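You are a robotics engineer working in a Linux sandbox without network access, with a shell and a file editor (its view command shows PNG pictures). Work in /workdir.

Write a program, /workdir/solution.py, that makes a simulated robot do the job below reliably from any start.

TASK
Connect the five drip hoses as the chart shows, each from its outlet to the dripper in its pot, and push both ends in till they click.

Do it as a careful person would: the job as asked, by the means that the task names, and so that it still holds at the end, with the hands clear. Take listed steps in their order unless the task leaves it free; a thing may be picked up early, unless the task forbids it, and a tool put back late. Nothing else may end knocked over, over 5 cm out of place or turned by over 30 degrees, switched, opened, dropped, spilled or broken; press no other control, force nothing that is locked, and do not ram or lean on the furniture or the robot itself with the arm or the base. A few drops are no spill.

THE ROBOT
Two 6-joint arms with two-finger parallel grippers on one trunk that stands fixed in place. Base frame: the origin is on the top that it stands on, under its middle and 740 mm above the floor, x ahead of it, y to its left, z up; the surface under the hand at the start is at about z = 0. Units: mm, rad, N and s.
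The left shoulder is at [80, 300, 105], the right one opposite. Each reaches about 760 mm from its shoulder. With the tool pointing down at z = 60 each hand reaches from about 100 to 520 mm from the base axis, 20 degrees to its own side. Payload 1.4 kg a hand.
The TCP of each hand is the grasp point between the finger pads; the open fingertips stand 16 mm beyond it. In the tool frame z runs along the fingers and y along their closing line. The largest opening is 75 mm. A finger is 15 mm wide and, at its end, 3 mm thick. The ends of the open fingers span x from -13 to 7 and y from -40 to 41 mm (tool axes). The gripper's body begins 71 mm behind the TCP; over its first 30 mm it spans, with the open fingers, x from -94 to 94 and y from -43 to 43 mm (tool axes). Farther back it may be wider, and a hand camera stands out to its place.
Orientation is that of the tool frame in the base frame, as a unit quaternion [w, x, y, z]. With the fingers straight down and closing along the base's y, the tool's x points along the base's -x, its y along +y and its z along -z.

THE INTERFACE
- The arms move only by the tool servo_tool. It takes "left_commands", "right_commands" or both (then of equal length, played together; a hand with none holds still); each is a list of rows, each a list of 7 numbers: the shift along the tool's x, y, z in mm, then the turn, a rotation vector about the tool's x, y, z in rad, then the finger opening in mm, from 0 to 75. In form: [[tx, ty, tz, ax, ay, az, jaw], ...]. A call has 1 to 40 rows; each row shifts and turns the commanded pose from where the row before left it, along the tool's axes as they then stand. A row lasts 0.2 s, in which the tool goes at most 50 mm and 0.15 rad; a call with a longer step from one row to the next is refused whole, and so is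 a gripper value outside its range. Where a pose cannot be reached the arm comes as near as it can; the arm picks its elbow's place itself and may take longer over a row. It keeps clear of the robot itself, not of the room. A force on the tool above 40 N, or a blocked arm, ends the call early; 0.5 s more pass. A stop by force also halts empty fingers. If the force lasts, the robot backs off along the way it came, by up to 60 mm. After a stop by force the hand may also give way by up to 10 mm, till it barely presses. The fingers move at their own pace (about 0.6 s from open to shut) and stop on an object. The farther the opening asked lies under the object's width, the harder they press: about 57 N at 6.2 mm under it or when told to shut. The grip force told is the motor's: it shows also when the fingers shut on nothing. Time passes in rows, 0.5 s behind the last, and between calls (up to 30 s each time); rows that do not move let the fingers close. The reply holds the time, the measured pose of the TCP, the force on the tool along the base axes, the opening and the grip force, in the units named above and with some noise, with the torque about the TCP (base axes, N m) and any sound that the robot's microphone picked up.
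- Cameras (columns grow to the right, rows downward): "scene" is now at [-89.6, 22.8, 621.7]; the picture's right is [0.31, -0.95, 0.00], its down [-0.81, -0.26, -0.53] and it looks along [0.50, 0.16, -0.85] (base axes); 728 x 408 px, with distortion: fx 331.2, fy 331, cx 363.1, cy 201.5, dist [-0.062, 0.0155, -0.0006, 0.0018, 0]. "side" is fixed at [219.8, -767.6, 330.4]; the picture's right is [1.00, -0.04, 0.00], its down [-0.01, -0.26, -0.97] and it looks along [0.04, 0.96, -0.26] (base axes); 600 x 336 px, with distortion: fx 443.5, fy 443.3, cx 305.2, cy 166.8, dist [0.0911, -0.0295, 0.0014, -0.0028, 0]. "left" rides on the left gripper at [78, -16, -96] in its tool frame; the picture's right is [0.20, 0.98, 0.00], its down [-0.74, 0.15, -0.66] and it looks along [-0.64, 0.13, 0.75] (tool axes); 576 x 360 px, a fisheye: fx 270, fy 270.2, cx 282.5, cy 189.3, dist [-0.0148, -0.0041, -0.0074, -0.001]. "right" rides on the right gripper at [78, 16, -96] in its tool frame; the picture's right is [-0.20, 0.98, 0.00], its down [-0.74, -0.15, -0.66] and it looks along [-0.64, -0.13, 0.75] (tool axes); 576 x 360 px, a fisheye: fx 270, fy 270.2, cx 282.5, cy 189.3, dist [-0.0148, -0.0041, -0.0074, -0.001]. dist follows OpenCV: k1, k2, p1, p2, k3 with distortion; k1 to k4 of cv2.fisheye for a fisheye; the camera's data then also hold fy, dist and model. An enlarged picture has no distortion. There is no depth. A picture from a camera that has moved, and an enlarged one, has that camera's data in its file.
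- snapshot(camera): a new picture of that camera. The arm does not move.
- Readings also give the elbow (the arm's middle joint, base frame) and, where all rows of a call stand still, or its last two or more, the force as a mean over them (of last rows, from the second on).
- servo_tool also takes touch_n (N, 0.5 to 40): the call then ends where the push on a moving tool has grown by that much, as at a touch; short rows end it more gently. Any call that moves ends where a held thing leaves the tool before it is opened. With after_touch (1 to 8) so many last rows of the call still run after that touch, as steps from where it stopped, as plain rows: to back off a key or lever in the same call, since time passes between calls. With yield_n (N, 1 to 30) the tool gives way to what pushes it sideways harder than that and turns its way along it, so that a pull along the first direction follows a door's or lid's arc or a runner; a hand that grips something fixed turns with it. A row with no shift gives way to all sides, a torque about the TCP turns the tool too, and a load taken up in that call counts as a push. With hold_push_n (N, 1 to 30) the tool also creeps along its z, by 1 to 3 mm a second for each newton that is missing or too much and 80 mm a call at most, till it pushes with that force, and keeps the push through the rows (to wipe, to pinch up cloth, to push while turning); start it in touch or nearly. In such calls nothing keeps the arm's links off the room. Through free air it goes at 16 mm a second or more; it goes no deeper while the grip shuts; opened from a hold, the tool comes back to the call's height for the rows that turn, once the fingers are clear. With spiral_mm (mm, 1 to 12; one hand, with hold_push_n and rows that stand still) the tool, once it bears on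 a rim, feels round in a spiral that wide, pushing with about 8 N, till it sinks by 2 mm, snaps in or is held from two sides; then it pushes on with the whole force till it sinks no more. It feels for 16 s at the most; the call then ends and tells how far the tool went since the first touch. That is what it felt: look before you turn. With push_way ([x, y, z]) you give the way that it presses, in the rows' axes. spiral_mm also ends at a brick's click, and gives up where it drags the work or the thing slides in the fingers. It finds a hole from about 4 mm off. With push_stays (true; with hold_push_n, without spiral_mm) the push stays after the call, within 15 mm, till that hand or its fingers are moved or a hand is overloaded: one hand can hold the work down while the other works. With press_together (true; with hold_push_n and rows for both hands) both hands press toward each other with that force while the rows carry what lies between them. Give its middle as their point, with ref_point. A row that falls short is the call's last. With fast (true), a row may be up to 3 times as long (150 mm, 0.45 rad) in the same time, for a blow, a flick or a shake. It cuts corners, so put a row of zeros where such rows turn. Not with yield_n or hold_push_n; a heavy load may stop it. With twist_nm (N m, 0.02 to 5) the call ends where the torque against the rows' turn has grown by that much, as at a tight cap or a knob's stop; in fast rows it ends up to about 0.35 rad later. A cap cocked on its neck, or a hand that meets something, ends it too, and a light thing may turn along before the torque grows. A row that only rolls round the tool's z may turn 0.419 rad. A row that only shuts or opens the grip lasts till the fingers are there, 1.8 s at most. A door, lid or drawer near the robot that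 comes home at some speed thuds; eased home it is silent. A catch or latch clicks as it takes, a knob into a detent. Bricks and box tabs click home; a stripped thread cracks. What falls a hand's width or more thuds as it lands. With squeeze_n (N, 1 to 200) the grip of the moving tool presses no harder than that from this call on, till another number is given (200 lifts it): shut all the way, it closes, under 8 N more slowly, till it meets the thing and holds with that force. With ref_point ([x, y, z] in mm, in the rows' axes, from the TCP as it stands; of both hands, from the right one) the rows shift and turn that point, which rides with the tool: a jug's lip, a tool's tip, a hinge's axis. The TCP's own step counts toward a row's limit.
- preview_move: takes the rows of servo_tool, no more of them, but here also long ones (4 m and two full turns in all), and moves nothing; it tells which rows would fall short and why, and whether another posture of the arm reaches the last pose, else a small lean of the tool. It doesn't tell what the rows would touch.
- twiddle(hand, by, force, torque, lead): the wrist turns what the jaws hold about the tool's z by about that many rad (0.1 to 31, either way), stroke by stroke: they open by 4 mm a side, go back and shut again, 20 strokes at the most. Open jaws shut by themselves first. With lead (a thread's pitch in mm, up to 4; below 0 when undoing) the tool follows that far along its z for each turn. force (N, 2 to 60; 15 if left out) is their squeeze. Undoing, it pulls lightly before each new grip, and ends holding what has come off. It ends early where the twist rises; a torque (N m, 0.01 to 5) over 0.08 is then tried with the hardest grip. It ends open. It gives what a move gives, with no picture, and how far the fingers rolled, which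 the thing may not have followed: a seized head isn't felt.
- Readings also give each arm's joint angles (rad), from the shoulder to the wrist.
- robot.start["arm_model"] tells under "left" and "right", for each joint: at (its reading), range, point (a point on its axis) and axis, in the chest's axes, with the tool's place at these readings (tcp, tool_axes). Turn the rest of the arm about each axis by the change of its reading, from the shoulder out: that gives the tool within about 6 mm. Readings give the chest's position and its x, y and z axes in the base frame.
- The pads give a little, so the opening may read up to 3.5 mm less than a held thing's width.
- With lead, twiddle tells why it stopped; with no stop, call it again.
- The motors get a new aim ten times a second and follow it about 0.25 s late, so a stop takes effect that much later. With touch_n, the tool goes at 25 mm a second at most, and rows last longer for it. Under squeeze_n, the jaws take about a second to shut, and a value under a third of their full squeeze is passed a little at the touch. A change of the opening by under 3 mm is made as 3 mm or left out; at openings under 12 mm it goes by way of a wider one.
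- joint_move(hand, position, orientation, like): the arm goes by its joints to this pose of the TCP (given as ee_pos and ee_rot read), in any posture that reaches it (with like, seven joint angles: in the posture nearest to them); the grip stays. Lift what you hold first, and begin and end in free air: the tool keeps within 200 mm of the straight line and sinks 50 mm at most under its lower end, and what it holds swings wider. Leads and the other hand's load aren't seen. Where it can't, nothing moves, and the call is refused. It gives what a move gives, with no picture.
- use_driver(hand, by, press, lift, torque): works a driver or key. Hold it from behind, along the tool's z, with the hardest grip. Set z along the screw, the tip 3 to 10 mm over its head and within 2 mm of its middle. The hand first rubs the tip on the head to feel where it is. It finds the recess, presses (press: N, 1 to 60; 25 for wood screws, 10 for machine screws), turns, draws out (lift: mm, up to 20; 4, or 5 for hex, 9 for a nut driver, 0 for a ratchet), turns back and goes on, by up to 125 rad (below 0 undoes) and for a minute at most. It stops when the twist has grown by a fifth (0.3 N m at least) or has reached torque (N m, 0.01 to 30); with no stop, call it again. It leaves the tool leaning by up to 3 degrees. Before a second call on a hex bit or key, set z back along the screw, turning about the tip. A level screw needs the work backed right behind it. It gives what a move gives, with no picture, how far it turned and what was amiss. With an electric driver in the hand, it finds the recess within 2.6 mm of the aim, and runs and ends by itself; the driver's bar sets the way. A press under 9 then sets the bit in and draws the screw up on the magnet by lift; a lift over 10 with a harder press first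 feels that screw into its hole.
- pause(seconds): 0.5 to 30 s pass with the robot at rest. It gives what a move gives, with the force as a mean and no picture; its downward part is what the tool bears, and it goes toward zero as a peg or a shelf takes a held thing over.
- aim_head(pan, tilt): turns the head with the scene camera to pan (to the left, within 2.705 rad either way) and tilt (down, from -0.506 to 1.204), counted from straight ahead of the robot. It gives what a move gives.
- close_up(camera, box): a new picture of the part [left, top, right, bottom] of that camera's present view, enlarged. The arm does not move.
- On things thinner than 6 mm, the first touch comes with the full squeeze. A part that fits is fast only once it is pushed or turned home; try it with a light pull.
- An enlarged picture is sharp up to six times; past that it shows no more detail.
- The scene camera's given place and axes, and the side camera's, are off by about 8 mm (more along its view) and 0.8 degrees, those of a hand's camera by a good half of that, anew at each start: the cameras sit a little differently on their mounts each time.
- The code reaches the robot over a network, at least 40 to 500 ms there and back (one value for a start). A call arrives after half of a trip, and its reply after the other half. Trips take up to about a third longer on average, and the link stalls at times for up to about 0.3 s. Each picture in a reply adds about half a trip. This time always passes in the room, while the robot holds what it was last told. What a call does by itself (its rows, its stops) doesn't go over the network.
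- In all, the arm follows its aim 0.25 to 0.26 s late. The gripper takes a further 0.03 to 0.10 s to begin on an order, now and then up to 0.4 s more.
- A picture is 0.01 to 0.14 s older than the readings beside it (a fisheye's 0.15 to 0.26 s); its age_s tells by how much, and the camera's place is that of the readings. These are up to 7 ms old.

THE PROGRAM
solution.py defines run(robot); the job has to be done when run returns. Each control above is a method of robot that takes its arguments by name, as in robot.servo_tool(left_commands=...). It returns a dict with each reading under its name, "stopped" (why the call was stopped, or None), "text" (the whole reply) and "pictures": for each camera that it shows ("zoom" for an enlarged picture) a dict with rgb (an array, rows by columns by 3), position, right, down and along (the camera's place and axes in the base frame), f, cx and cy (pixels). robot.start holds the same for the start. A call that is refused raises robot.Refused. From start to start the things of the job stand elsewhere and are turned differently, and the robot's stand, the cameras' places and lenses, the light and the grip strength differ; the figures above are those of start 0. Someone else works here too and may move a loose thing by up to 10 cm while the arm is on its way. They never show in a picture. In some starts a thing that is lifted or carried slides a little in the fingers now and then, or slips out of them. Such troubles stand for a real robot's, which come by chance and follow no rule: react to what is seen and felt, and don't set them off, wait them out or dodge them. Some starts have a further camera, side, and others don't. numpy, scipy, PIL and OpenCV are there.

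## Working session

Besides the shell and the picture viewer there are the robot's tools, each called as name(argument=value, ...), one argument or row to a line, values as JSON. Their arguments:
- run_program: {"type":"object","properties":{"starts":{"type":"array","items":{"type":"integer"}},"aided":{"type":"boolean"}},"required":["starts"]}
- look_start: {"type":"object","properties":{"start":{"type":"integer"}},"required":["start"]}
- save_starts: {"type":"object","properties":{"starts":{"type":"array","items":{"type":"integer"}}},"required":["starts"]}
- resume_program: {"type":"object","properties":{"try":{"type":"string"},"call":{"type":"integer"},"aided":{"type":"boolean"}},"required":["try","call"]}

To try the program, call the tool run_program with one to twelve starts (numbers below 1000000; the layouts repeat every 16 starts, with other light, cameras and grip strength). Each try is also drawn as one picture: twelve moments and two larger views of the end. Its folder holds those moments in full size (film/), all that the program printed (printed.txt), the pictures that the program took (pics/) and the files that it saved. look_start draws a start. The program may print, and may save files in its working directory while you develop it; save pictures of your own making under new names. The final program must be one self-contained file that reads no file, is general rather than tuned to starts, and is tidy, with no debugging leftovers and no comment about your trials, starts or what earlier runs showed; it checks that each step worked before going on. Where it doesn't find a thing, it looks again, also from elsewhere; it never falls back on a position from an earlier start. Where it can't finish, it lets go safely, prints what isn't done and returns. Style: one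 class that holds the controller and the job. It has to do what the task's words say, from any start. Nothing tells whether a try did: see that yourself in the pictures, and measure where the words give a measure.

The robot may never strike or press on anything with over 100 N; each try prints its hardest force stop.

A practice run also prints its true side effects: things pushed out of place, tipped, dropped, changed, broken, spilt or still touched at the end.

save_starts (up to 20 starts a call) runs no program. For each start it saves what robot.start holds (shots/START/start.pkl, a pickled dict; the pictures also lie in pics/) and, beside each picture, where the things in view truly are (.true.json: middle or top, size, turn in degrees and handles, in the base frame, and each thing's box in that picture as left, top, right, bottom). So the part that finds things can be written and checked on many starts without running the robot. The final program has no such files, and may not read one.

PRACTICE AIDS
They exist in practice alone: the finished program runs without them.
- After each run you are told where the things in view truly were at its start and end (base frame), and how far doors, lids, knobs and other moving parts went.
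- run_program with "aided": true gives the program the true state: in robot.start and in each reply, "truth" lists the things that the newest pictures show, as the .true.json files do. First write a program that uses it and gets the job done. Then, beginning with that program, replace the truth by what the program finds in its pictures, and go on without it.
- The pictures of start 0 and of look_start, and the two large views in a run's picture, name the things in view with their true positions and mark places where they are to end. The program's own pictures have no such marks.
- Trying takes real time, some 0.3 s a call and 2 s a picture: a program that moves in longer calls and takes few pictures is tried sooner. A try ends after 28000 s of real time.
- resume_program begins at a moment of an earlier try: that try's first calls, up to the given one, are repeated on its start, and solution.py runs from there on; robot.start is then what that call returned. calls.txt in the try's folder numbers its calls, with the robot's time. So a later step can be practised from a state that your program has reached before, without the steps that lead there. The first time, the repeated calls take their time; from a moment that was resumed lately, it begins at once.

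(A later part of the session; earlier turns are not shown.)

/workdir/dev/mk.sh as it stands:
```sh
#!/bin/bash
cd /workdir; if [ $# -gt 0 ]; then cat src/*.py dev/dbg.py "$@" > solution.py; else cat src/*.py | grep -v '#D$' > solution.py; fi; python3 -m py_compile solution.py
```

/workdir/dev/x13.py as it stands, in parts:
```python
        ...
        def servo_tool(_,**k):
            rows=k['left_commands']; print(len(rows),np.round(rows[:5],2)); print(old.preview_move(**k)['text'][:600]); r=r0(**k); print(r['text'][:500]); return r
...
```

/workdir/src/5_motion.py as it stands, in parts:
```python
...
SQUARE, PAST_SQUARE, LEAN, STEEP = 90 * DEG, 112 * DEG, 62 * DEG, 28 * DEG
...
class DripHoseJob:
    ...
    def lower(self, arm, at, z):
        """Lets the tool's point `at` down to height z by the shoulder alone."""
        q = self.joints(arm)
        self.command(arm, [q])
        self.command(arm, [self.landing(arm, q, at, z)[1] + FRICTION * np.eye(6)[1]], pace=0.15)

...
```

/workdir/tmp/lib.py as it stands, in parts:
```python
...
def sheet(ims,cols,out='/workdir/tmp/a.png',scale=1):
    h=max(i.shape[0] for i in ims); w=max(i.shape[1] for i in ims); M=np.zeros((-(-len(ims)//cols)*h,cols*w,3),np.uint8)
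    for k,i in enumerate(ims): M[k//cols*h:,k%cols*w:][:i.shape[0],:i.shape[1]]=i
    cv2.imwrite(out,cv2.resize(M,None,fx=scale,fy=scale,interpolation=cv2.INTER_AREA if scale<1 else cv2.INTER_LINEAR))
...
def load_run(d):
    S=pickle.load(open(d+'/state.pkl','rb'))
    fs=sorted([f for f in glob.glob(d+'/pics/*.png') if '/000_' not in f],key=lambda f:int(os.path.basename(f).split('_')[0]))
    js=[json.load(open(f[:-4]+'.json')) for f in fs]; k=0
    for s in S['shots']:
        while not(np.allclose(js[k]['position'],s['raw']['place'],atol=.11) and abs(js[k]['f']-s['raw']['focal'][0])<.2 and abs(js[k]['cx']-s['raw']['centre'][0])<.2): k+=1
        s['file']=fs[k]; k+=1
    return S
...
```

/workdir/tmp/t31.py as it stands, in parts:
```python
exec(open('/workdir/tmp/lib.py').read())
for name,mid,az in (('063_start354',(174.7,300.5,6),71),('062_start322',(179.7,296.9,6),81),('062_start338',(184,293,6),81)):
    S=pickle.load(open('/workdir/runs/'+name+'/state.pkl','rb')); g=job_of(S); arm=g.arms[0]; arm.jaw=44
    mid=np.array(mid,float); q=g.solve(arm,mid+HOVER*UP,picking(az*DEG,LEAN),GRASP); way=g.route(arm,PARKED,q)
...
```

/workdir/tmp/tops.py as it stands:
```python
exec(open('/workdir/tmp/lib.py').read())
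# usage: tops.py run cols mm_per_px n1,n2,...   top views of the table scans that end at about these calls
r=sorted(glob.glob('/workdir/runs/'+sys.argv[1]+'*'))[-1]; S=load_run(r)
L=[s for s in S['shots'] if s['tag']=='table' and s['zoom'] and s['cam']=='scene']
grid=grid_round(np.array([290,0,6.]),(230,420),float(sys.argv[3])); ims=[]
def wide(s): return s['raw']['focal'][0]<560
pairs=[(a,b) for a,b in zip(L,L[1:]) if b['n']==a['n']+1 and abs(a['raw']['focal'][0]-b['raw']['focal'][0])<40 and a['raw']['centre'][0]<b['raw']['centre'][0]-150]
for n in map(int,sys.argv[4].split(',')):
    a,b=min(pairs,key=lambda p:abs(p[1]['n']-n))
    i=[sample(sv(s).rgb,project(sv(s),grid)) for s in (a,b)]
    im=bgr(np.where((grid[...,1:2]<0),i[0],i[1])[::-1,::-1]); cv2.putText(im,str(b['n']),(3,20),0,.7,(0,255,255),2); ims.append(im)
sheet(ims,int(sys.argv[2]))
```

View /workdir/tmp/a.png

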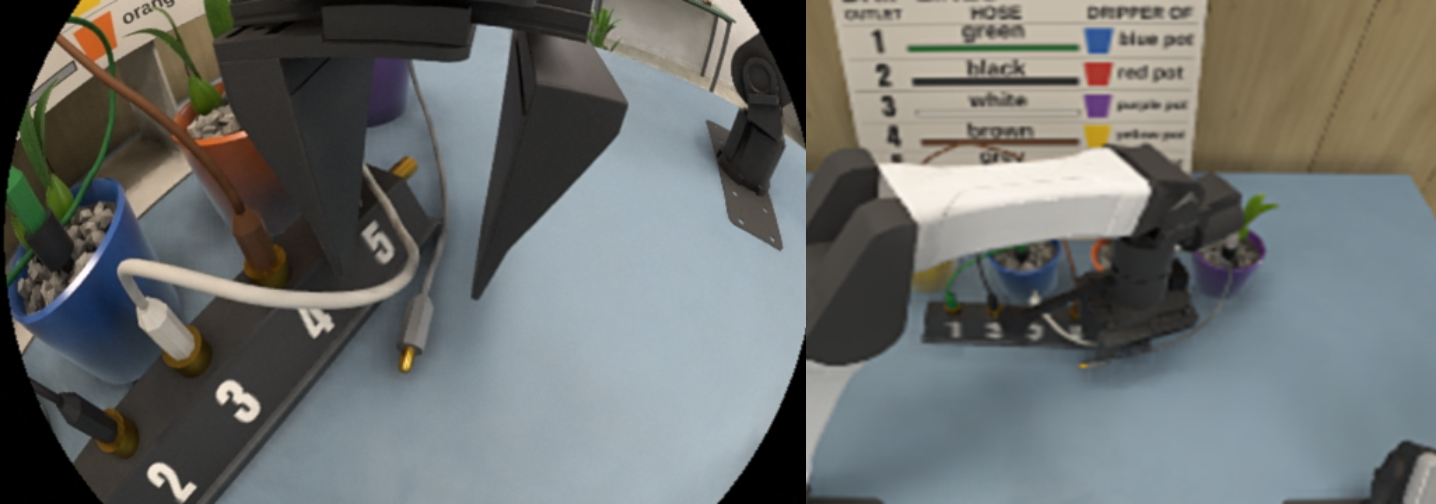

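```bash
cd /workdir; awk '/^\[161 /,/^\[315 /' runs/070_start434/log.txt | cut -c1-130 | grep -v '^\[[0-9 ]*\] \(green\|white\|brown\|grey\) [-0-9]' | grep -v 'pin \|lifting [68] \|lifting 1[024]'; python3 tmp/tops.py 070_start434 2 0.9 60,161,228,277,315,370
```

```text
[161 306] NOTE snag black [312.6 -76.5   6. ]
[161 306] black -1000 [(325, -181, -82, 0.94, 67), (251, 259, 94, 0.9, 0)]
[161 306] == black right MOVE [ 318.3 -130.4    6. ] 5.0 [ 235.  -200.5    6. ] 58
[163 315] socket [-0.1  0.7  0.7] 0.44
[167 321] hold off [ 0.3 -1.1  0.4] w 29.7 F [-2.4, 3.2, 1.0]
[174 330] lifting 16 off [-2.  -1.9  8.8] w 18.5 F [-1.5, 3.2, -19.8]
[175 331] lifting 18 off [ 0.2 -3.4 11.7] w 18.5 F [-2.7, 2.8, -20.3]
[176 332] lifting 20 off [ 3.8 -7.7 18.5] w 18.5 F [2.8, -3.4, -16.5]
[179 338] seen [5.  0.2 0. ] 0.0 1.00 clutter 0.0
[185 345] down off [-1.2 -0.4 -4.8] w 16.1 F [-0.2, -0.4, 0.3]
[186 347] NOTE pinch 0.9 52.2
[188 352] NOTE pinch 0.4 54.8
[190 356] NOTE pinch 0.4 57.7
[191 358] shut 0.1 off [-1.6 -0.6 -5.9] w 15.4 F [-0.7, -0.2, -0.2]
[192 360] set down off [  1.9 -12.8   2.4] w 18.5 F [1.7, -1.2, -0.7]
[192 360] FAIL The black hose it was not taken cleanly
[203 381] digits [  5.1 -12.6   0. ]
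[205 381] NOTE snag black [286.5  47.5   6. ]
[205 381] black -1000 [(324, -181, -79, 0.93, 76), (251, 260, 93, 0.91, 0)]
[205 381] == green right MOVE [ 291.2 -288.     6. ] 12.0 [ 245.  -365.5    6. ] -92
[207 390] seen [ 2.7 -7.   0. ] -0.8 1.11 clutter 0.0
[213 397] down off [-3.8 -0.6 -7.4] w 23.5 F [-0.5, 0.2, 0.3]
[214 399] shut 58.0 off [-4.6 -0.8 -8.3] w 11.0 F [-0.9, 1.1, 1.8]
[226 420] digits [-0. -0.  0.]
[228 420] NOTE snag black [311.3 -84.4   6. ]
[228 420] black -1000 [(251, 260, 93, 0.91, 0), (325, -181, -79, 0.89, 0)]
[228 420] == black right MOVE [ 316.6 -132.4    6. ] 5.0 [ 220.  -185.5    6. ] 48
[230 429] socket [ 4.5  1.6 -6.1] 0.49
[234 435] hold off [-0.5 -0.4  1.9] w 30.4 F [-1.4, 1.1, 0.6]
[241 444] lifting 16 off [-0.2 -1.6 11.4] w 18.5 F [2.0, -2.5, -16.9]
[242 445] lifting 18 off [ 1.3 -2.3 13.2] w 18.5 F [-1.5, 0.2, -18.1]
[243 446] lifting 20 off [ 2.4 -2.3 15.1] w 18.5 F [0.2, -1.6, -19.4]
[246 452] seen [ 6.6 -4.8  0. ] -5.0 1.00 clutter 0.0
[254 462] down off [-3.5 -2.1 -8.5] w 16.1 F [-0.5, 0.3, 0.8]
[255 464] shut 23.8 off [-3.  -2.6 -8.8] w 2.4 F [-1.3, -0.3, 0.5]
[257 469] NOTE stray [-0.   0.  -0.  -0.1 -0.  -0. ] 15.857615787839588
[262 476] drawn off [ 5.2 -5.8 19.1] w 18.5 F [0.6, -0.6, -17.9]
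[264 479] set down off [-1.4 -2.6  2.1] w 18.5 F [1.2, -1.2, 1.4]
[275 499] digits [-2.4 -2.2  0. ]
[277 499] NOTE snag black [321.3 -80.5   6. ]
[277 499] black -1000 [(261, 211, 103, 0.98, 0), (201, -199, -133, 0.96, 0)]
[277 499] == black left PLUG outlet 2 [ 201.2 -199.7    6. ] -10
[279 510] seen [ 1.8 -3.8  0. ] 0.5 0.77 clutter 0.0
[284 516] down off [-0.8  1.  -1.2] w 24.4 F [-4.4, 6.4, 0.5]
[285 518] shut 57.8 off [-0.7  0.2 -1.2] w 11.0 F [-2.4, 5.1, 1.4]
[290 527] socket [-5.   7.   0.8] 0.40
[292 530] socket [3.6 1.1 1.1] 0.21
[299 537] socket [ 0.6  0.5 -0.9] 0.21
[301 540] lowered off [-1.5 -0.3 -3.3] w 11.0 F [-0.2, 0.5, 2.3]
[303 547] worked off [ -6.3   2.7 -10.8] w 11.0 F [0.1, 1.3, -0.1]
[305 552] pivoted off [-0.9  0.5 -0.5] w 26.0 F [-2.6, 1.5, -0.6]
[306 552] tilt 
[307 555] FAIL The black hose it was missed in outlet 2
[313 565] digits [-30.8  31.3   0. ]
```

View /workdir/tmp/a.png

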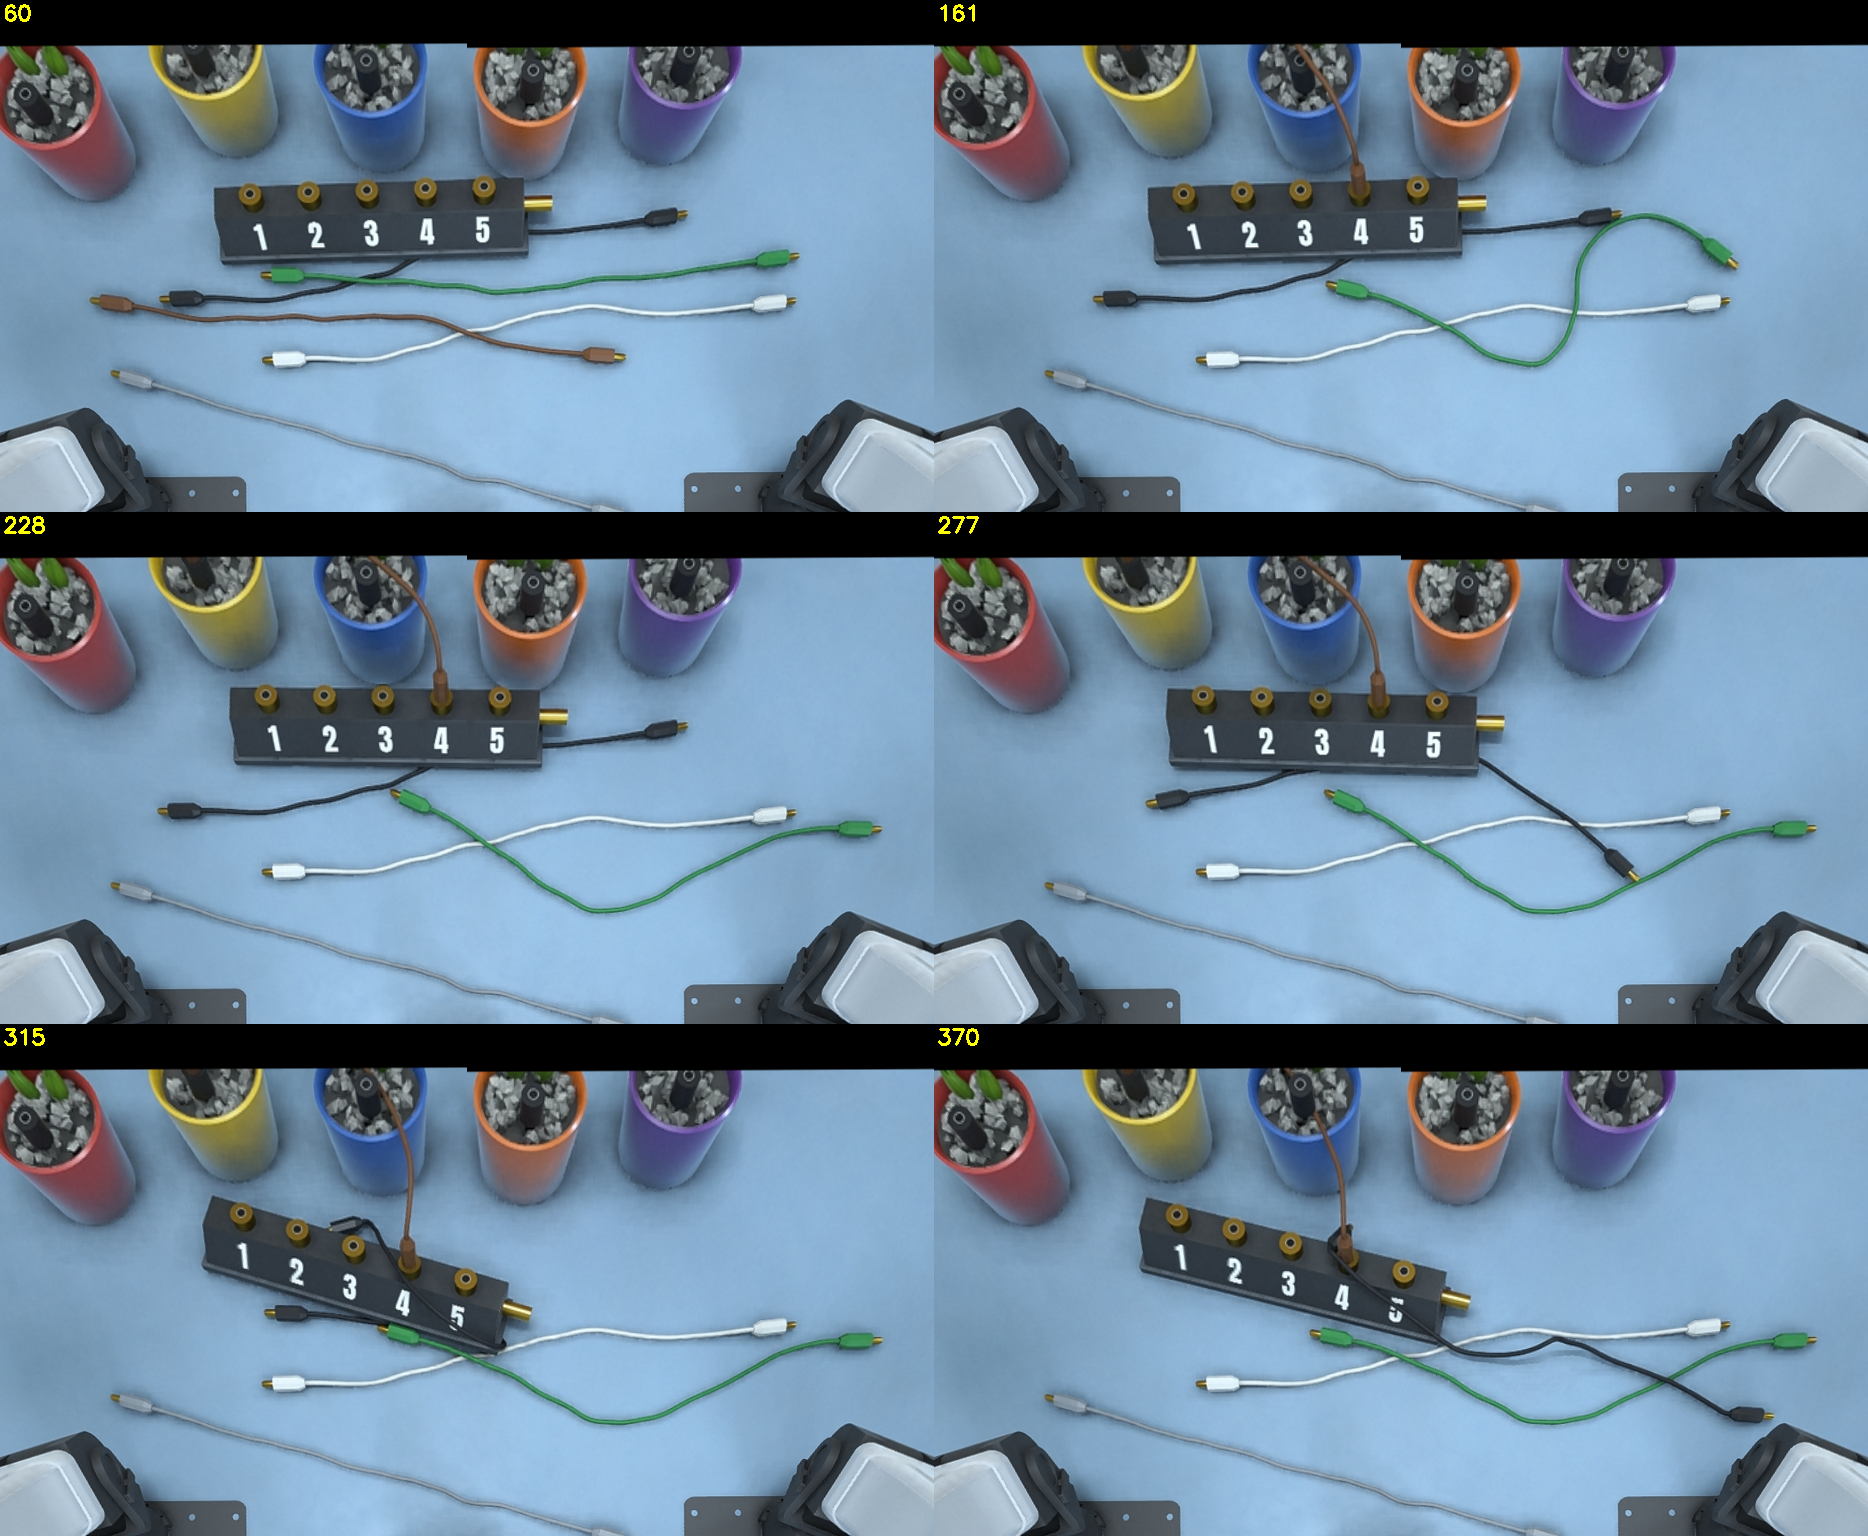

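```bash
cd /workdir; python3 - <<'E'
exec(open('/workdir/tmp/lib.py').read())
ims=[]
for r in ['070_start434','070_start418','070_start402','070_start386']:
    S=load_run('/workdir/runs/'+r)
    L=[s for s in S['shots'] if s['tag']=='lift' and s['cam']=='scene' and s['zoom']]
    print(r,[s['n'] for s in L])
    L=[s for s in L if cv2.imread(s['file']).shape[1]>cv2.imread(s['file']).shape[0]*1.2][:]
    for s in L[-2:] if r!='x' else L:
        im=cv2.imread(s['file']); h,w=im.shape[:2]
        im=cv2.resize(im,(800,int(800*h/w))); im=im[:400]; im=cv2.copyMakeBorder(im,0,400-im.shape[0],0,0,0)
        cv2.putText(im,'%s %d'%(r[-3:],s['n']),(3,20),0,.7,(0,255,255),2); ims.append(im)
sheet(ims,2)
E
grep -h -E 'drawn|set down|lifting 2|lifting 18' runs/070_start{386,402,418}/log.txt runs/063_start{354,370}/log.txt runs/062_start338/log.txt | cut -c1-90
```

```text
070_start434 [177, 244, 263]
070_start418 [102, 133, 150]
070_start402 [104, 124]
070_start386 [102, 138, 153]
[100 169] lifting 18 off [ 1.8 -6.4 13.6] w 18.4 F [-0.2, 3.3, -19.6]
[101 170] lifting 20 off [  5.2 -10.   19.4] w 18.4 F [-2.2, 3.0, -19.9]
[105 178] set down off [  2.4 -13.2   2.4] w 18.4 F [2.1, -6.2, 0.5]
[136 221] lifting 18 off [ 0.5 -4.5 11. ] w 18.4 F [-1.5, 2.9, -19.2]
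[137 222] lifting 20 off [ 4.7 -9.  16.5] w 18.4 F [0.6, -0.1, -19.2]
[152 244] drawn off [  7.  -11.9  20.5] w 18.4 F [0.6, -0.5, -17.9]
[154 246] set down off [  0.9 -13.5  -0.1] w 18.4 F [1.2, -3.5, -0.5]
[102 173] lifting 18 off [-0.2 -6.  12.9] w 18.5 F [2.2, -2.8, -16.9]
[103 174] lifting 20 off [ 2.6 -8.6 17.8] w 18.5 F [-0.3, 1.0, -19.0]
[123 201] drawn off [  5.3 -11.7  22.5] w 18.5 F [0.6, -0.3, -17.1]
[125 204] set down off [  0.3 -12.   -0.3] w 18.5 F [2.1, -2.4, -1.3]
[100 176] lifting 18 off [ 0.7 -5.1 12.3] w 18.4 F [-1.8, 1.6, -19.5]
[101 176] lifting 20 off [ 5.1 -9.8 19.2] w 18.4 F [-2.2, 3.3, -19.3]
[105 184] set down off [  0.6 -12.2   2.4] w 18.4 F [2.4, -4.3, 0.8]
[131 226] lifting 18 off [ 2.8 -5.5 13.7] w 18.4 F [3.1, -3.6, -16.1]
[132 227] lifting 20 off [ 4.5 -7.9 18.6] w 18.4 F [1.4, 1.0, -18.7]
[149 251] drawn off [  5.9 -10.4  21.5] w 18.4 F [1.2, -1.3, -17.6]
[151 254] set down off [  1.  -11.1  -0.4] w 18.4 F [0.0, -0.6, 0.0]
[100 178] lifting 18 off [ 0.4 -5.3 12.7] w 18.5 F [-1.1, 1.2, -19.2]
[101 178] lifting 20 off [ 2.8 -7.7 16.9] w 18.5 F [-1.2, 1.7, -20.1]
[105 186] set down off [  1.6 -11.2   2.5] w 18.5 F [2.6, -4.6, -1.0]
[133 230] lifting 18 off [ 1.5 -5.6 13. ] w 18.5 F [-0.7, 1.2, -19.8]
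[134 231] lifting 20 off [ 4.2 -8.2 16.7] w 18.5 F [-3.3, 3.7, -19.9]
[154 257] drawn off [  6.6 -12.   21.7] w 18.5 F [0.5, 1.0, -18.9]
[156 260] set down off [  0.9 -13.9  -0.1] w 18.5 F [1.9, -3.7, -1.3]
[103 173] lifting 18 off [ 1.8 -6.4 12.9] w 18.5 F [0.2, 1.0, -19.3]
[104 174] lifting 20 off [ 3.3 -8.1 16.4] w 18.5 F [0.0, 0.5, -18.0]
[127 202] drawn off [ -9.9 -14.    4. ] w 18.1 F [0.2, -3.8, -4.9]
[129 205] set down off [ -0.6 -13.7  -0.2] w 18.5 F [0.4, -3.3, 1.9]
[101 163] lifting 18 off [ 0.8 -5.6 12.5] w 18.2 F [0.2, 1.0, -18.6]
[102 164] lifting 20 off [ 3.8 -8.1 17.7] w 18.2 F [-2.7, 3.9, -19.7]
[119 183] set down off [ -4.2 -12.6   2.7] w 18.2 F [0.5, -0.1, -0.2]
[147 225] lifting 18 off [-0.3 -4.6 11.6] w 18.6 F [-1.2, 3.1, -19.6]
[148 226] lifting 20 off [ 3.5 -8.8 17.5] w 18.6 F [-1.0, 1.7, -19.2]
[163 246] drawn off [  5.6 -11.1  21. ] w 18.6 F [1.1, -0.6, -19.2]
[165 248] set down off [ -0.1 -12.2  -0.6] w 18.2 F [0.2, -0.6, -0.7]
```

View /workdir/tmp/a.png

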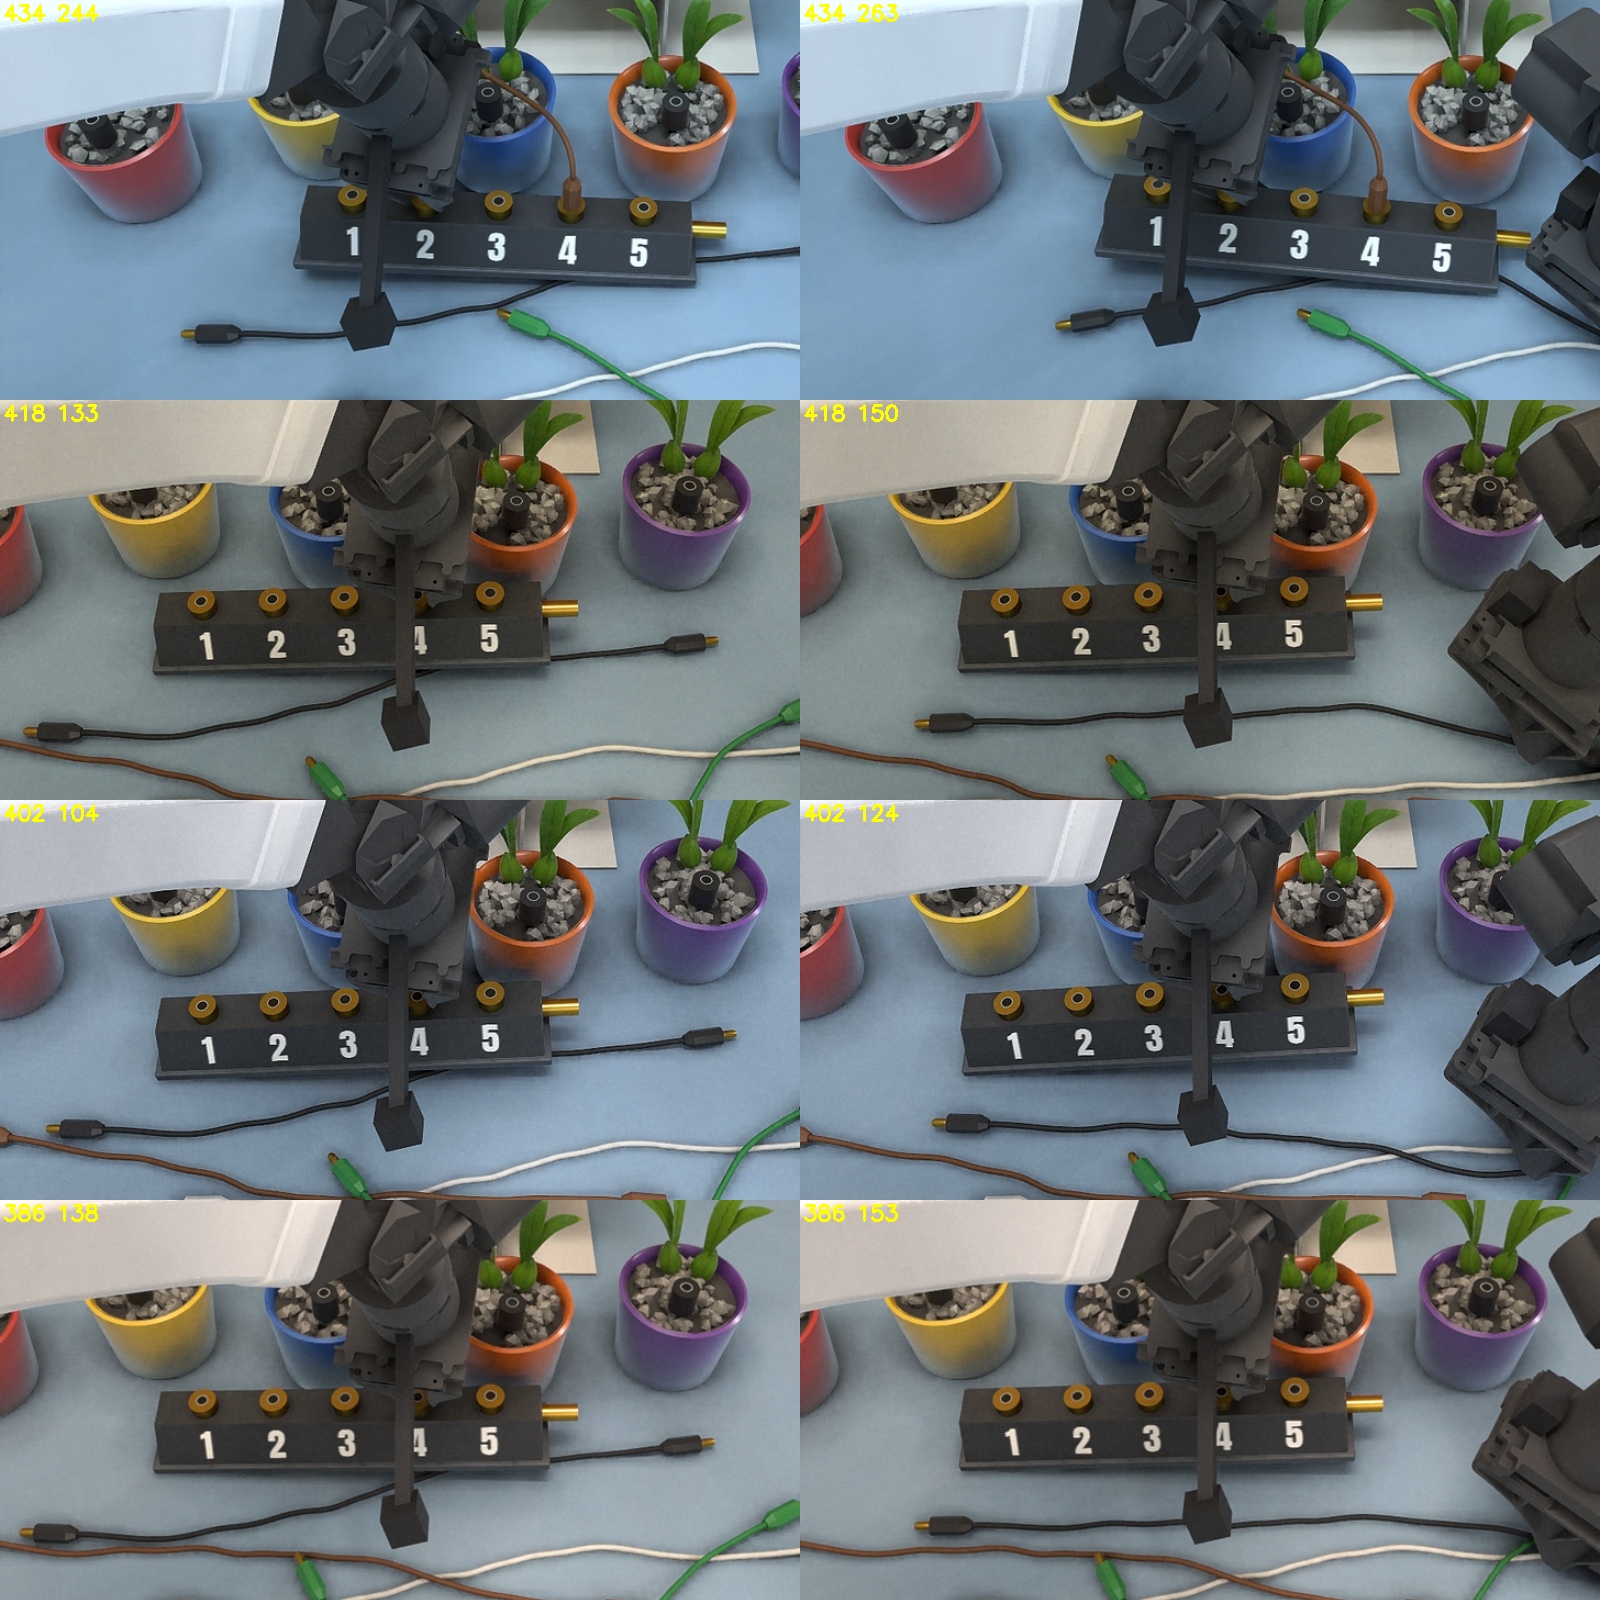

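```bash
cd /workdir; cat > dev/x8.py <<'E'
def run(robot):
    def show(r): return '%.1f/%.0f%s'%(r['right_grip_width'],r['right_grasp_force'],'!' if r.get('stopped') else '')
    def rows(j,n,**k): return robot.servo_tool(right_commands=[[0]*6+[j]]*n,**k)
    R=Rotation.from_quat(np.roll(robot.start['right_ee_rot'],-1)).as_matrix()
    print('lean',np.degrees(np.arccos(-R[2,2])))
    for down in (0,4):
      if down:
        r=robot.servo_tool(right_commands=[[*(R.T@[0,0,-down]).tolist(),0,0,0,15.5]]+[[0]*6+[15.5]]*2)
        print('down',r['right_ee_pos'],robot.start['right_ee_pos'],r['right_wrist_force'])
      for j,sq in [(0,22),(1.0,22),(1.5,22),(2.0,200)]:
        M=[]
        for i in range(4):
          L=[show(rows(j,5,squeeze_n=sq))]
          for _ in range(2): L.append(show(robot.pause(seconds=0.5)))
          r=rows(15.5,4)
          if r['stopped']: r=rows(15.5,4)
          M.append(L[0] if len({l[:3] for l in L})==1 else '('+' '.join(L)+')')
        print(j,sq,*M)
E
dev/mk.sh dev/x8.py
```

```text
(no output)
```

resume_program(
  try="070_start434",
  call=185,
  aided=true,
)

```text
start 434: the program ran to its end; ended at 566 s after 129 calls; force stops 0; side effects: dl manifold is still touched; dl brown hose is still touched; picture: runs/071_start434/film.png
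truly, at the start (base frame, mm): green drip hose middle [273.0, -61.0, 3.0]; green hose connector middle [276.0, 165.0, 6.0], turned -173.0 degrees; green hose connector middle [289.0, -287.0, 6.0], turned -174.0 degrees; black drip hose middle [292.0, 36.0, 3.0]; black hose connector middle [256.0, 257.0, 6.0], turned -177.0 degrees; black hose connector middle [328.0, -186.0, 6.0], turned -172.0 degrees; white drip hose middle [229.0, -59.0, 3.0]; white hose connector middle [200.0, 164.0, 6.0], turned -174.0 degrees; white hose connector middle [248.0, -283.0, 6.0], turned -172.0 degrees; brown drip hose middle [232.0, 95.0, 4.0]; brown hose connector middle [252.0, 320.0, 6.0], turned 174.0 degrees; brown hose connector middle [201.0, -128.0, 6.0], turned 177.0 degrees; grey drip hose middle [120.0, 84.0, 3.0]; grey hose connector middle [183.0, 301.0, 6.0], turned 163.0 degrees; grey hose connector middle [57.0, -134.0, 6.0], turned 163.0 degrees; red orchid pot middle [387.0, 339.0, 74.0], turned -90.0 degrees
truly, at the end (base frame, mm): green drip hose middle [259.0, -134.0, 5.0]; green hose connector middle [264.0, 46.0, 6.0], turned 166.0 degrees; green hose connector middle [293.0, -296.0, 6.0], turned 140.0 degrees; black drip hose middle [290.0, 36.0, 3.0]; black hose connector middle [256.0, 258.0, 6.0], turned -180.0 degrees; black hose connector middle [327.0, -186.0, 6.0], turned -169.0 degrees; white drip hose middle [228.0, -59.0, 3.0]; white hose connector middle [200.0, 164.0, 6.0], turned -179.0 degrees; white hose connector middle [248.0, -283.0, 6.0], turned -174.0 degrees; brown drip hose middle [431.0, 122.0, 123.0]; brown hose connector middle [407.0, 208.0, 107.0], turned -8.0 degrees; brown hose connector middle [323.0, 18.0, 56.0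], turned -175.0 degrees; grey drip hose middle [120.0, 84.0, 3.0]; grey hose connector middle [183.0, 301.0, 6.0], turned 163.0 degrees; grey hose connector middle [57.0, -134.0, 6.0], turned 163.0 degrees; drip manifold middle [317.0, 58.0, 25.0], turned -93.0 degrees
lean 22.06433912975347
0 22 0.9/52 0.4/55 0.7/58 0.7/58
1.0 22 0.7/58 0.7/58 0.9/58 0.9/58
1.5 22 2.9/14 (1.1/58! 1.3/48 1.1/59) 2.9/12 (3.3/7! 2.6/14 1.1/58)
2.0 200 3.3/7 3.3/6! 3.3/6! 3.3/6!
down [321.2, -143.4, 16.6] [320.2, -143.2, 19.1] [0.2, 1.0, 1.9]
0 22 2.4/25 1.1/58 2.4/23 2.4/24
1.0 22 2.4/24 2.6/25 2.4/24 2.4/24
1.5 22 2.6/24 (3.3/6! 1.1/58 1.1/58) 3.1/15 2.4/29
2.0 200 1.3/57! (3.5/4! 3.7/1 3.5/4) (3.3/4! 3.3/4 1.5/50) 3.3/9
```

```bash
cd /workdir; ls runs | tail -4; diff -r src src_065 | grep -c '^[<>]'
cat tmp/lib.py; cat tmp/t10.py; sed -n 1,165p src/3_hoses.py
```

```text
070_start402
070_start418
070_start434
071_start434
30
import glob,json,pickle,sys,time
exec(compile(''.join(open(f).read() for f in sorted(glob.glob('/workdir/src/*.py'))),'SRC','exec'))
np.set_printoptions(precision=2,suppress=True,linewidth=170)
def lv(path):
    p=json.load(open(path[:-4]+'.json')); p['rgb']=cv2.imread(path)[...,::-1]; return view_of(p)
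def bgr(v): return np.clip(getattr(v,'rgb',v),0,255).astype(np.uint8)[...,::-1].copy()
def mark(im,p,c=(0,0,255),s=9):
    for u in np.reshape(p,(-1,2)): cv2.drawMarker(im,tuple(int(round(x)) for x in u),c,0,s)
def sheet(ims,cols,out='/workdir/tmp/a.png',scale=1):
    h=max(i.shape[0] for i in ims); w=max(i.shape[1] for i in ims); M=np.zeros((-(-len(ims)//cols)*h,cols*w,3),np.uint8)
    for k,i in enumerate(ims): M[k//cols*h:,k%cols*w:][:i.shape[0],:i.shape[1]]=i
    cv2.imwrite(out,cv2.resize(M,None,fx=scale,fy=scale,interpolation=cv2.INTER_AREA if scale<1 else cv2.INTER_LINEAR))
import os
def load_run(d):
    S=pickle.load(open(d+'/state.pkl','rb'))
    fs=sorted([f for f in glob.glob(d+'/pics/*.png') if '/000_' not in f],key=lambda f:int(os.path.basename(f).split('_')[0]))
    js=[json.load(open(f[:-4]+'.json')) for f in fs]; k=0
    for s in S['shots']:
        while not(np.allclose(js[k]['position'],s['raw']['place'],atol=.11) and abs(js[k]['f']-s['raw']['focal'][0])<.2 and abs(js[k]['cx']-s['raw']['centre'][0])<.2): k+=1
        s['file']=fs[k]; k+=1
    return S
def shot(S,n): return [s for s in S['shots'] if s['n']==n][0]
def sv(s): return Bag(**{**s['raw'],'place':s['place'],'axes':s['axes'],'rgb':cv2.imread(s['file'])[...,::-1].astype(np.float32)})
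def job_of(S):
    class R_: pass
    r=R_(); r.start=pickle.load(open('/workdir/shots/0/start.pkl','rb')); g=DripHoseJob(r)
    for a,b in zip(g.arms,S['arms']): vars(a).update(b); a.stay=None; a.held=None
    g.head.mount=S['head']; g.manifold=S['manifold']; g.pots=S['pots']; g.hoses=S['hoses']; g.white=S['white']; g.chart_x=S['chart_x']; g.outlets=[h.sockets[0] for h in g.hoses]; return g
def true_ends(T):
    out=[]
    for t in T:
        if t['name'].endswith('connector'):
            col=t['name'].split()[0]; hs=[x for x in T if x['name']==col+' drip hose']; cc=np.array(t['centre'])
            if not hs: continue
            e=min(hs[0]['corners'],key=lambda k:np.linalg.norm(k-cc)); dd=unit((cc-e)*FLAT); a=np.radians(t['yaw'])
            out.append((col,cc,max([level(a+k*np.pi/2) for k in range(4)],key=lambda v:v@dd)))
    return out
RUNS=['019_start4','020_start17','020_start18','020_start53','020_start90','020_start109','020_start126','022_start35','023_start71','023_start144','023_start156']
exec(open('/workdir/tmp/lib.py').read())
# plan offline from a run's table pictures (index of the first of the two halves)
for name in sys.argv[1].split(','):
    r=sorted(glob.glob('/workdir/runs/'+name+'*'))[-1]; S=load_run(r); g=job_of(S); g.say=lambda *a:print(*a) if len(sys.argv)>3 else 0
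    L=[s for s in S['shots'] if s['tag']=='table' and s['zoom']]
    k=int(sys.argv[2])
    views=iter([sv(s) for s in L[k:][:2]]); g.look=lambda *a:next(views); g.park=lambda a:0; g.find_manifold=lambda:0; g.check_sockets=lambda s:0; g.find_pots=lambda n:0
    if k==1: g.place_manifold(digit_row(sv(L[0])))
    for h in g.hoses:
        h.misses=[]; h.laid=[]; h.is_clear=k!=1; h.setbacks=0; h.rank=0
        if k==1:
            for x in h.sockets: x.plugged=x.taken=False; x.failed=[]
            h.snag=g.manifold.place; h.draws=0
    sc=g.scan; g.scan=lambda closely=False: print('closely') if closely else sc()
    t=time.time(); step=g.next_step()
    print(name,[(h.colour,h.rank,len(h.ends),h.snag is not None) for h in g.hoses],'%.1fs'%(time.time()-t),step and (step.hose.colour,step.arm.name,step.act.__name__,*(('PLUG', step.socket.name, step.thing and step.thing.middle, round(step.heading / DEG)) if hasattr(step, 'socket') else ('MOVE', step.thing.middle, step.thing.width, step.flip,step.place, round(step.azimuth / DEG)))))
# Bounds on how a colour differs from the table's: in log red over blue, log green, log brightness.
TINTS = {"green": ((-0.3, 0.55), (0.2, 9), (-9, 0.2)),
         "black": ((0.02, 0.45), (-0.2, 0.16), (-9, -0.38)),
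         "white": ((0.1, 0.5), (-0.15, 0.15), (0.15, 9)),
         "brown": ((0.45, 9), (-0.3, 0.09), (-9, 0.1)),
         "grey": ((0.09, 0.42), (-0.15, 0.15), (-0.36, 0.17)),
         "brass": ((0.55, 9), (0.1, 9), (-9, 9))}
# A connector along its pin, from its middle: the hose's start, the body's two ends, the pin's tip.
TAIL, BODY_BACK, BODY_FRONT, PIN_TIP = -19.5, -13.5, 8.5, 19.5
BODY_RADIUS, PIN_RADIUS, HOSE_WIDTH, HOSE_LENGTH = 6.0, 3.0, 5.0, 416.0
SURE = 0.74                               # the score from which a connector or piece is beyond doubt


def tint_maps(view, grid, bodies=()):
    """For each hose colour and for brass, how surely each point of a 1 mm grid has it.

    What lies behind the convex `bodies`, each given by its corners, is left out.
    """
    rgb = view.rgb.copy()
    for corners in bodies:
        if ((corners - view.place) @ view.axes[:, 2]).min() > 20:
            cv2.fillConvexPoly(rgb, cv2.convexHull(np.int32(project(view, corners))), (0, 0, 0))
    rgb = sample(rgb, project(view, grid))
    tints = np.log(rgb + 6) @ np.float32([[1, -0.5, 1 / 3], [0, 1, 1 / 3], [-1, -0.5, 1 / 3]])
    seen = cv2.erode((rgb.min(-1) > 0).astype(np.uint8), disc(3)) > 0
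    if seen.sum() < 100:
        return {name: np.zeros(seen.shape, np.float32) for name in TINTS}
    table = np.median(tints[seen & (tints[..., 0] <= np.percentile(tints[seen, 0], 40))], 0)
    for _ in range(3):
        bare = np.float32(seen & (abs(tints - table) < (0.07, 0.06, 0.35)).all(-1))
        table = (blur(tints * bare[..., None], 14) + 0.01 * table) / (blur(bare, 14) + 0.01)[..., None]
    tints = blur(tints - table, 0.6)
    maps = {}
    for name, bounds in TINTS.items():
        low, high = np.transpose(bounds)
        inside = (np.minimum(tints - low, high - tints) / (0.08, 0.08, 0.14)).min(-1)
        maps[name] = np.float32(seen * np.clip(inside + 0.5, 0, 1))
    return maps


def laid_on(image, x, y, azimuth, along, across):
    """An image of a 1 mm grid at points along and across each of several poses, a row for each."""
    x, y, azimuth = (np.reshape(value, (-1, 1)) for value in (x, y, azimuth))
    along, across = np.ravel(along), np.ravel(across)
    rows = x + along * np.cos(azimuth) - across * np.sin(azimuth)
    columns = y + along * np.sin(azimuth) + across * np.cos(azimuth)
    return sample(image, np.dstack([columns, rows]))


def end_stencil():
    """Points along and across a lying connector, and weights for its colour and for brass there."""
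    along, across = np.meshgrid(np.arange(-30, 24, 1.5), np.arange(-11, 11.1, 1.375))
    off = abs(across)

    def share(first, last, inner, outer):
        mask = (along > first) & (along < last) & (off >= inner) & (off < outer)
        return mask / mask.sum()

    own = (0.35 * share(BODY_BACK, BODY_FRONT, 0, 3.5) + 0.35 * share(BODY_BACK, BODY_FRONT, 3.5, 6)
           + 0.1 * share(-30, BODY_BACK, 0, 2.5) - 0.5 * share(-22, BODY_FRONT, 7.5, 12)
           - 0.3 * share(BODY_FRONT + 1, 24, 0, 8) - 0.1 * share(-30, TAIL, 4, 8))
    brass = 0.4 * share(BODY_FRONT, PIN_TIP - 2, 0, 3) - 0.4 * share(BODY_FRONT, 24, 5, 9)
    used = (own != 0) | (brass != 0)
    return along[used], across[used], own[used], brass[used]


def find_ends(maps, grid, colour):
    """The lying connectors of that colour, the surest first: middle, the pin's azimuth, score."""
    along, across, *weights = end_stencil()

    def best(poses):
        poses = np.array(list(itertools.product(*poses)))
        body, pin = (laid_on(maps[name], *poses.T, along, across) @ weight
                     for name, weight in zip((colour, "brass"), weights))
        scores = body + pin - 2 * np.maximum(0.12 - pin, 0)
        return (*poses[scores.argmax()], scores.max())

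    thick = blur(maps[colour], 3.5) - 0.7 * blur(maps[colour], 9)
    near_brass = cv2.dilate(blur(maps["brass"], 2.5), disc(49)) > 0.1
    spots = np.argwhere((thick >= cv2.dilate(thick, disc(9))) & (thick > 0.22) & near_brass)
    ends = []
    for x, y in sorted(spots, key=lambda spot: -thick[tuple(spot)])[:40]:
        azimuth, span = 0.0, np.pi
        for reach, count in ((7.5, 7), (2.0, 5), (0.6, 5)):
            steps = np.linspace(-reach, reach, count)
            x, y, azimuth, score = best((x + steps, y + steps, azimuth + np.linspace(-span, span, 25)))
            span = max(span / 12, 0.08)
        ends.append(Bag(middle=grid[0, 0] + (x, y, 0), azimuth=azimuth, score=score, colour=colour,
                        width=2 * BODY_RADIUS, run=HOSE_LENGTH))
    return distinct([end for end in ends if end.score > 0.6])


def distinct(ends):
    """The surest first, without those that are the same connector again."""
    kept = []
    for end in sorted(ends, key=lambda end: -end.score):
        if all(length(end.middle - other.middle) > 14 for other in kept):
            kept.append(end)
    return kept


def find_pieces(maps, grid, colour):
    """Straight pieces of that hose, about a centimetre apart: middle and azimuth."""
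    alone = maps[colour] - 0.5 * np.max([maps[name] for name in maps if name != colour], 0)
    fine = blur(maps[colour], 1.2)
    spots = np.argwhere((fine > 0.5) & (blur(maps[colour], 5) < 0.62 * fine))
    spots = spots[np.unique(spots // 10, axis=0, return_index=True)[1]]
    core = np.meshgrid(np.arange(-14, 15, 2), (-0.6, 0.6))
    flanks = np.meshgrid(np.arange(-14, 15, 2), (-6, -4, 4, 6))
    asides, azimuths = np.meshgrid(np.arange(-4, 4.1, 0.67), np.arange(36) * np.pi / 36)
    pieces = []
    for spot in spots:
        x, y = spot[0] - asides * np.sin(azimuths), spot[1] + asides * np.cos(azimuths)
        scores = (laid_on(alone, x, y, azimuths, *core).mean(1)
                  - laid_on(maps[colour], x, y, azimuths, *flanks).mean(1))
        i = scores.argmax()
        if scores[i] > 0.5:
            pieces.append(Bag(middle=grid[0, 0] + (x.flat[i], y.flat[i], 0), azimuth=azimuths.flat[i],
                              score=scores[i], colour=colour, width=HOSE_WIDTH, run=0.0))
    return pieces


def traced(pieces, start):
    """The pieces in their order along the hose from `start`, turned that way, each with its `run`."""
    chain, place, run = [], start, 0.0
    while pieces:
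        piece = min(pieces, key=lambda piece: length(piece.middle - place))
        way = piece.middle - place
        if chain and length(way) > 80:
            break
        place, run = piece.middle, run + length(way)
        piece.azimuth, piece.run = piece.azimuth + np.pi * (level(piece.azimuth) @ way < 0), run
        pieces = [other for other in pieces if length(other.middle - place) > 12]
        chain.append(piece)
    return chain


def covered(maps, grid, ends):
    """For how many mm other hoses lie over the one with these ends, followed from the first."""
    own = maps[ends[0].colour]
    other = np.max([image for image in maps.values() if image is not own], 0)
    toll = (1 + 8 * blur(np.clip(1 - own + other, 0, 1), 1.0) + 20 * (1 - np.maximum(own, other))).ravel()
    width = own.shape[1]
    strides = {1: 1.0, width: 1.0, width - 1: 1.41, width + 1: 1.41}
    graph = diags([(toll[:-i] + toll[i:]) * size / 2 for i, size in strides.items()], list(strides))
    first, *path = (length(grid - end.middle).argmin() for end in ends)
    totals, before = dijkstra(graph, False, first, True, limit=4000)
    reach = np.minimum(length(grid - ends[0].middle).ravel(), HOSE_LENGTH - 20)
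    path = path or [np.argmax(7 * reach - totals)]
    while before[path[-1]] >= 0:
        path.append(before[path[-1]])
    return int(((other - own).ravel()[path] > 0.5).sum())


def clutter(maps, grid, thing, behind, ahead=9, halo=("black", "grey")):
    """How many mm² of other things lie where the fingers come down beside a connector or piece.

    Its own colour, and the tints of a `halo` of blur and shadow, count only farther out.
    """
    edge = thing.width / 2
    along, across = np.meshgrid(np.arange(-behind, ahead), np.r_[-8:0, 1:9])
    pose = (*(thing.middle - grid[0, 0])[:2], thing.azimuth, along, across + np.sign(across) * (edge + 1.5))
    found = [laid_on(image, *pose) * (abs(across.ravel()) > 3 * (name in (thing.colour, *halo)))
             for name, image in maps.items()]
    return float((np.max(found, 0) > 0.6).sum())
```

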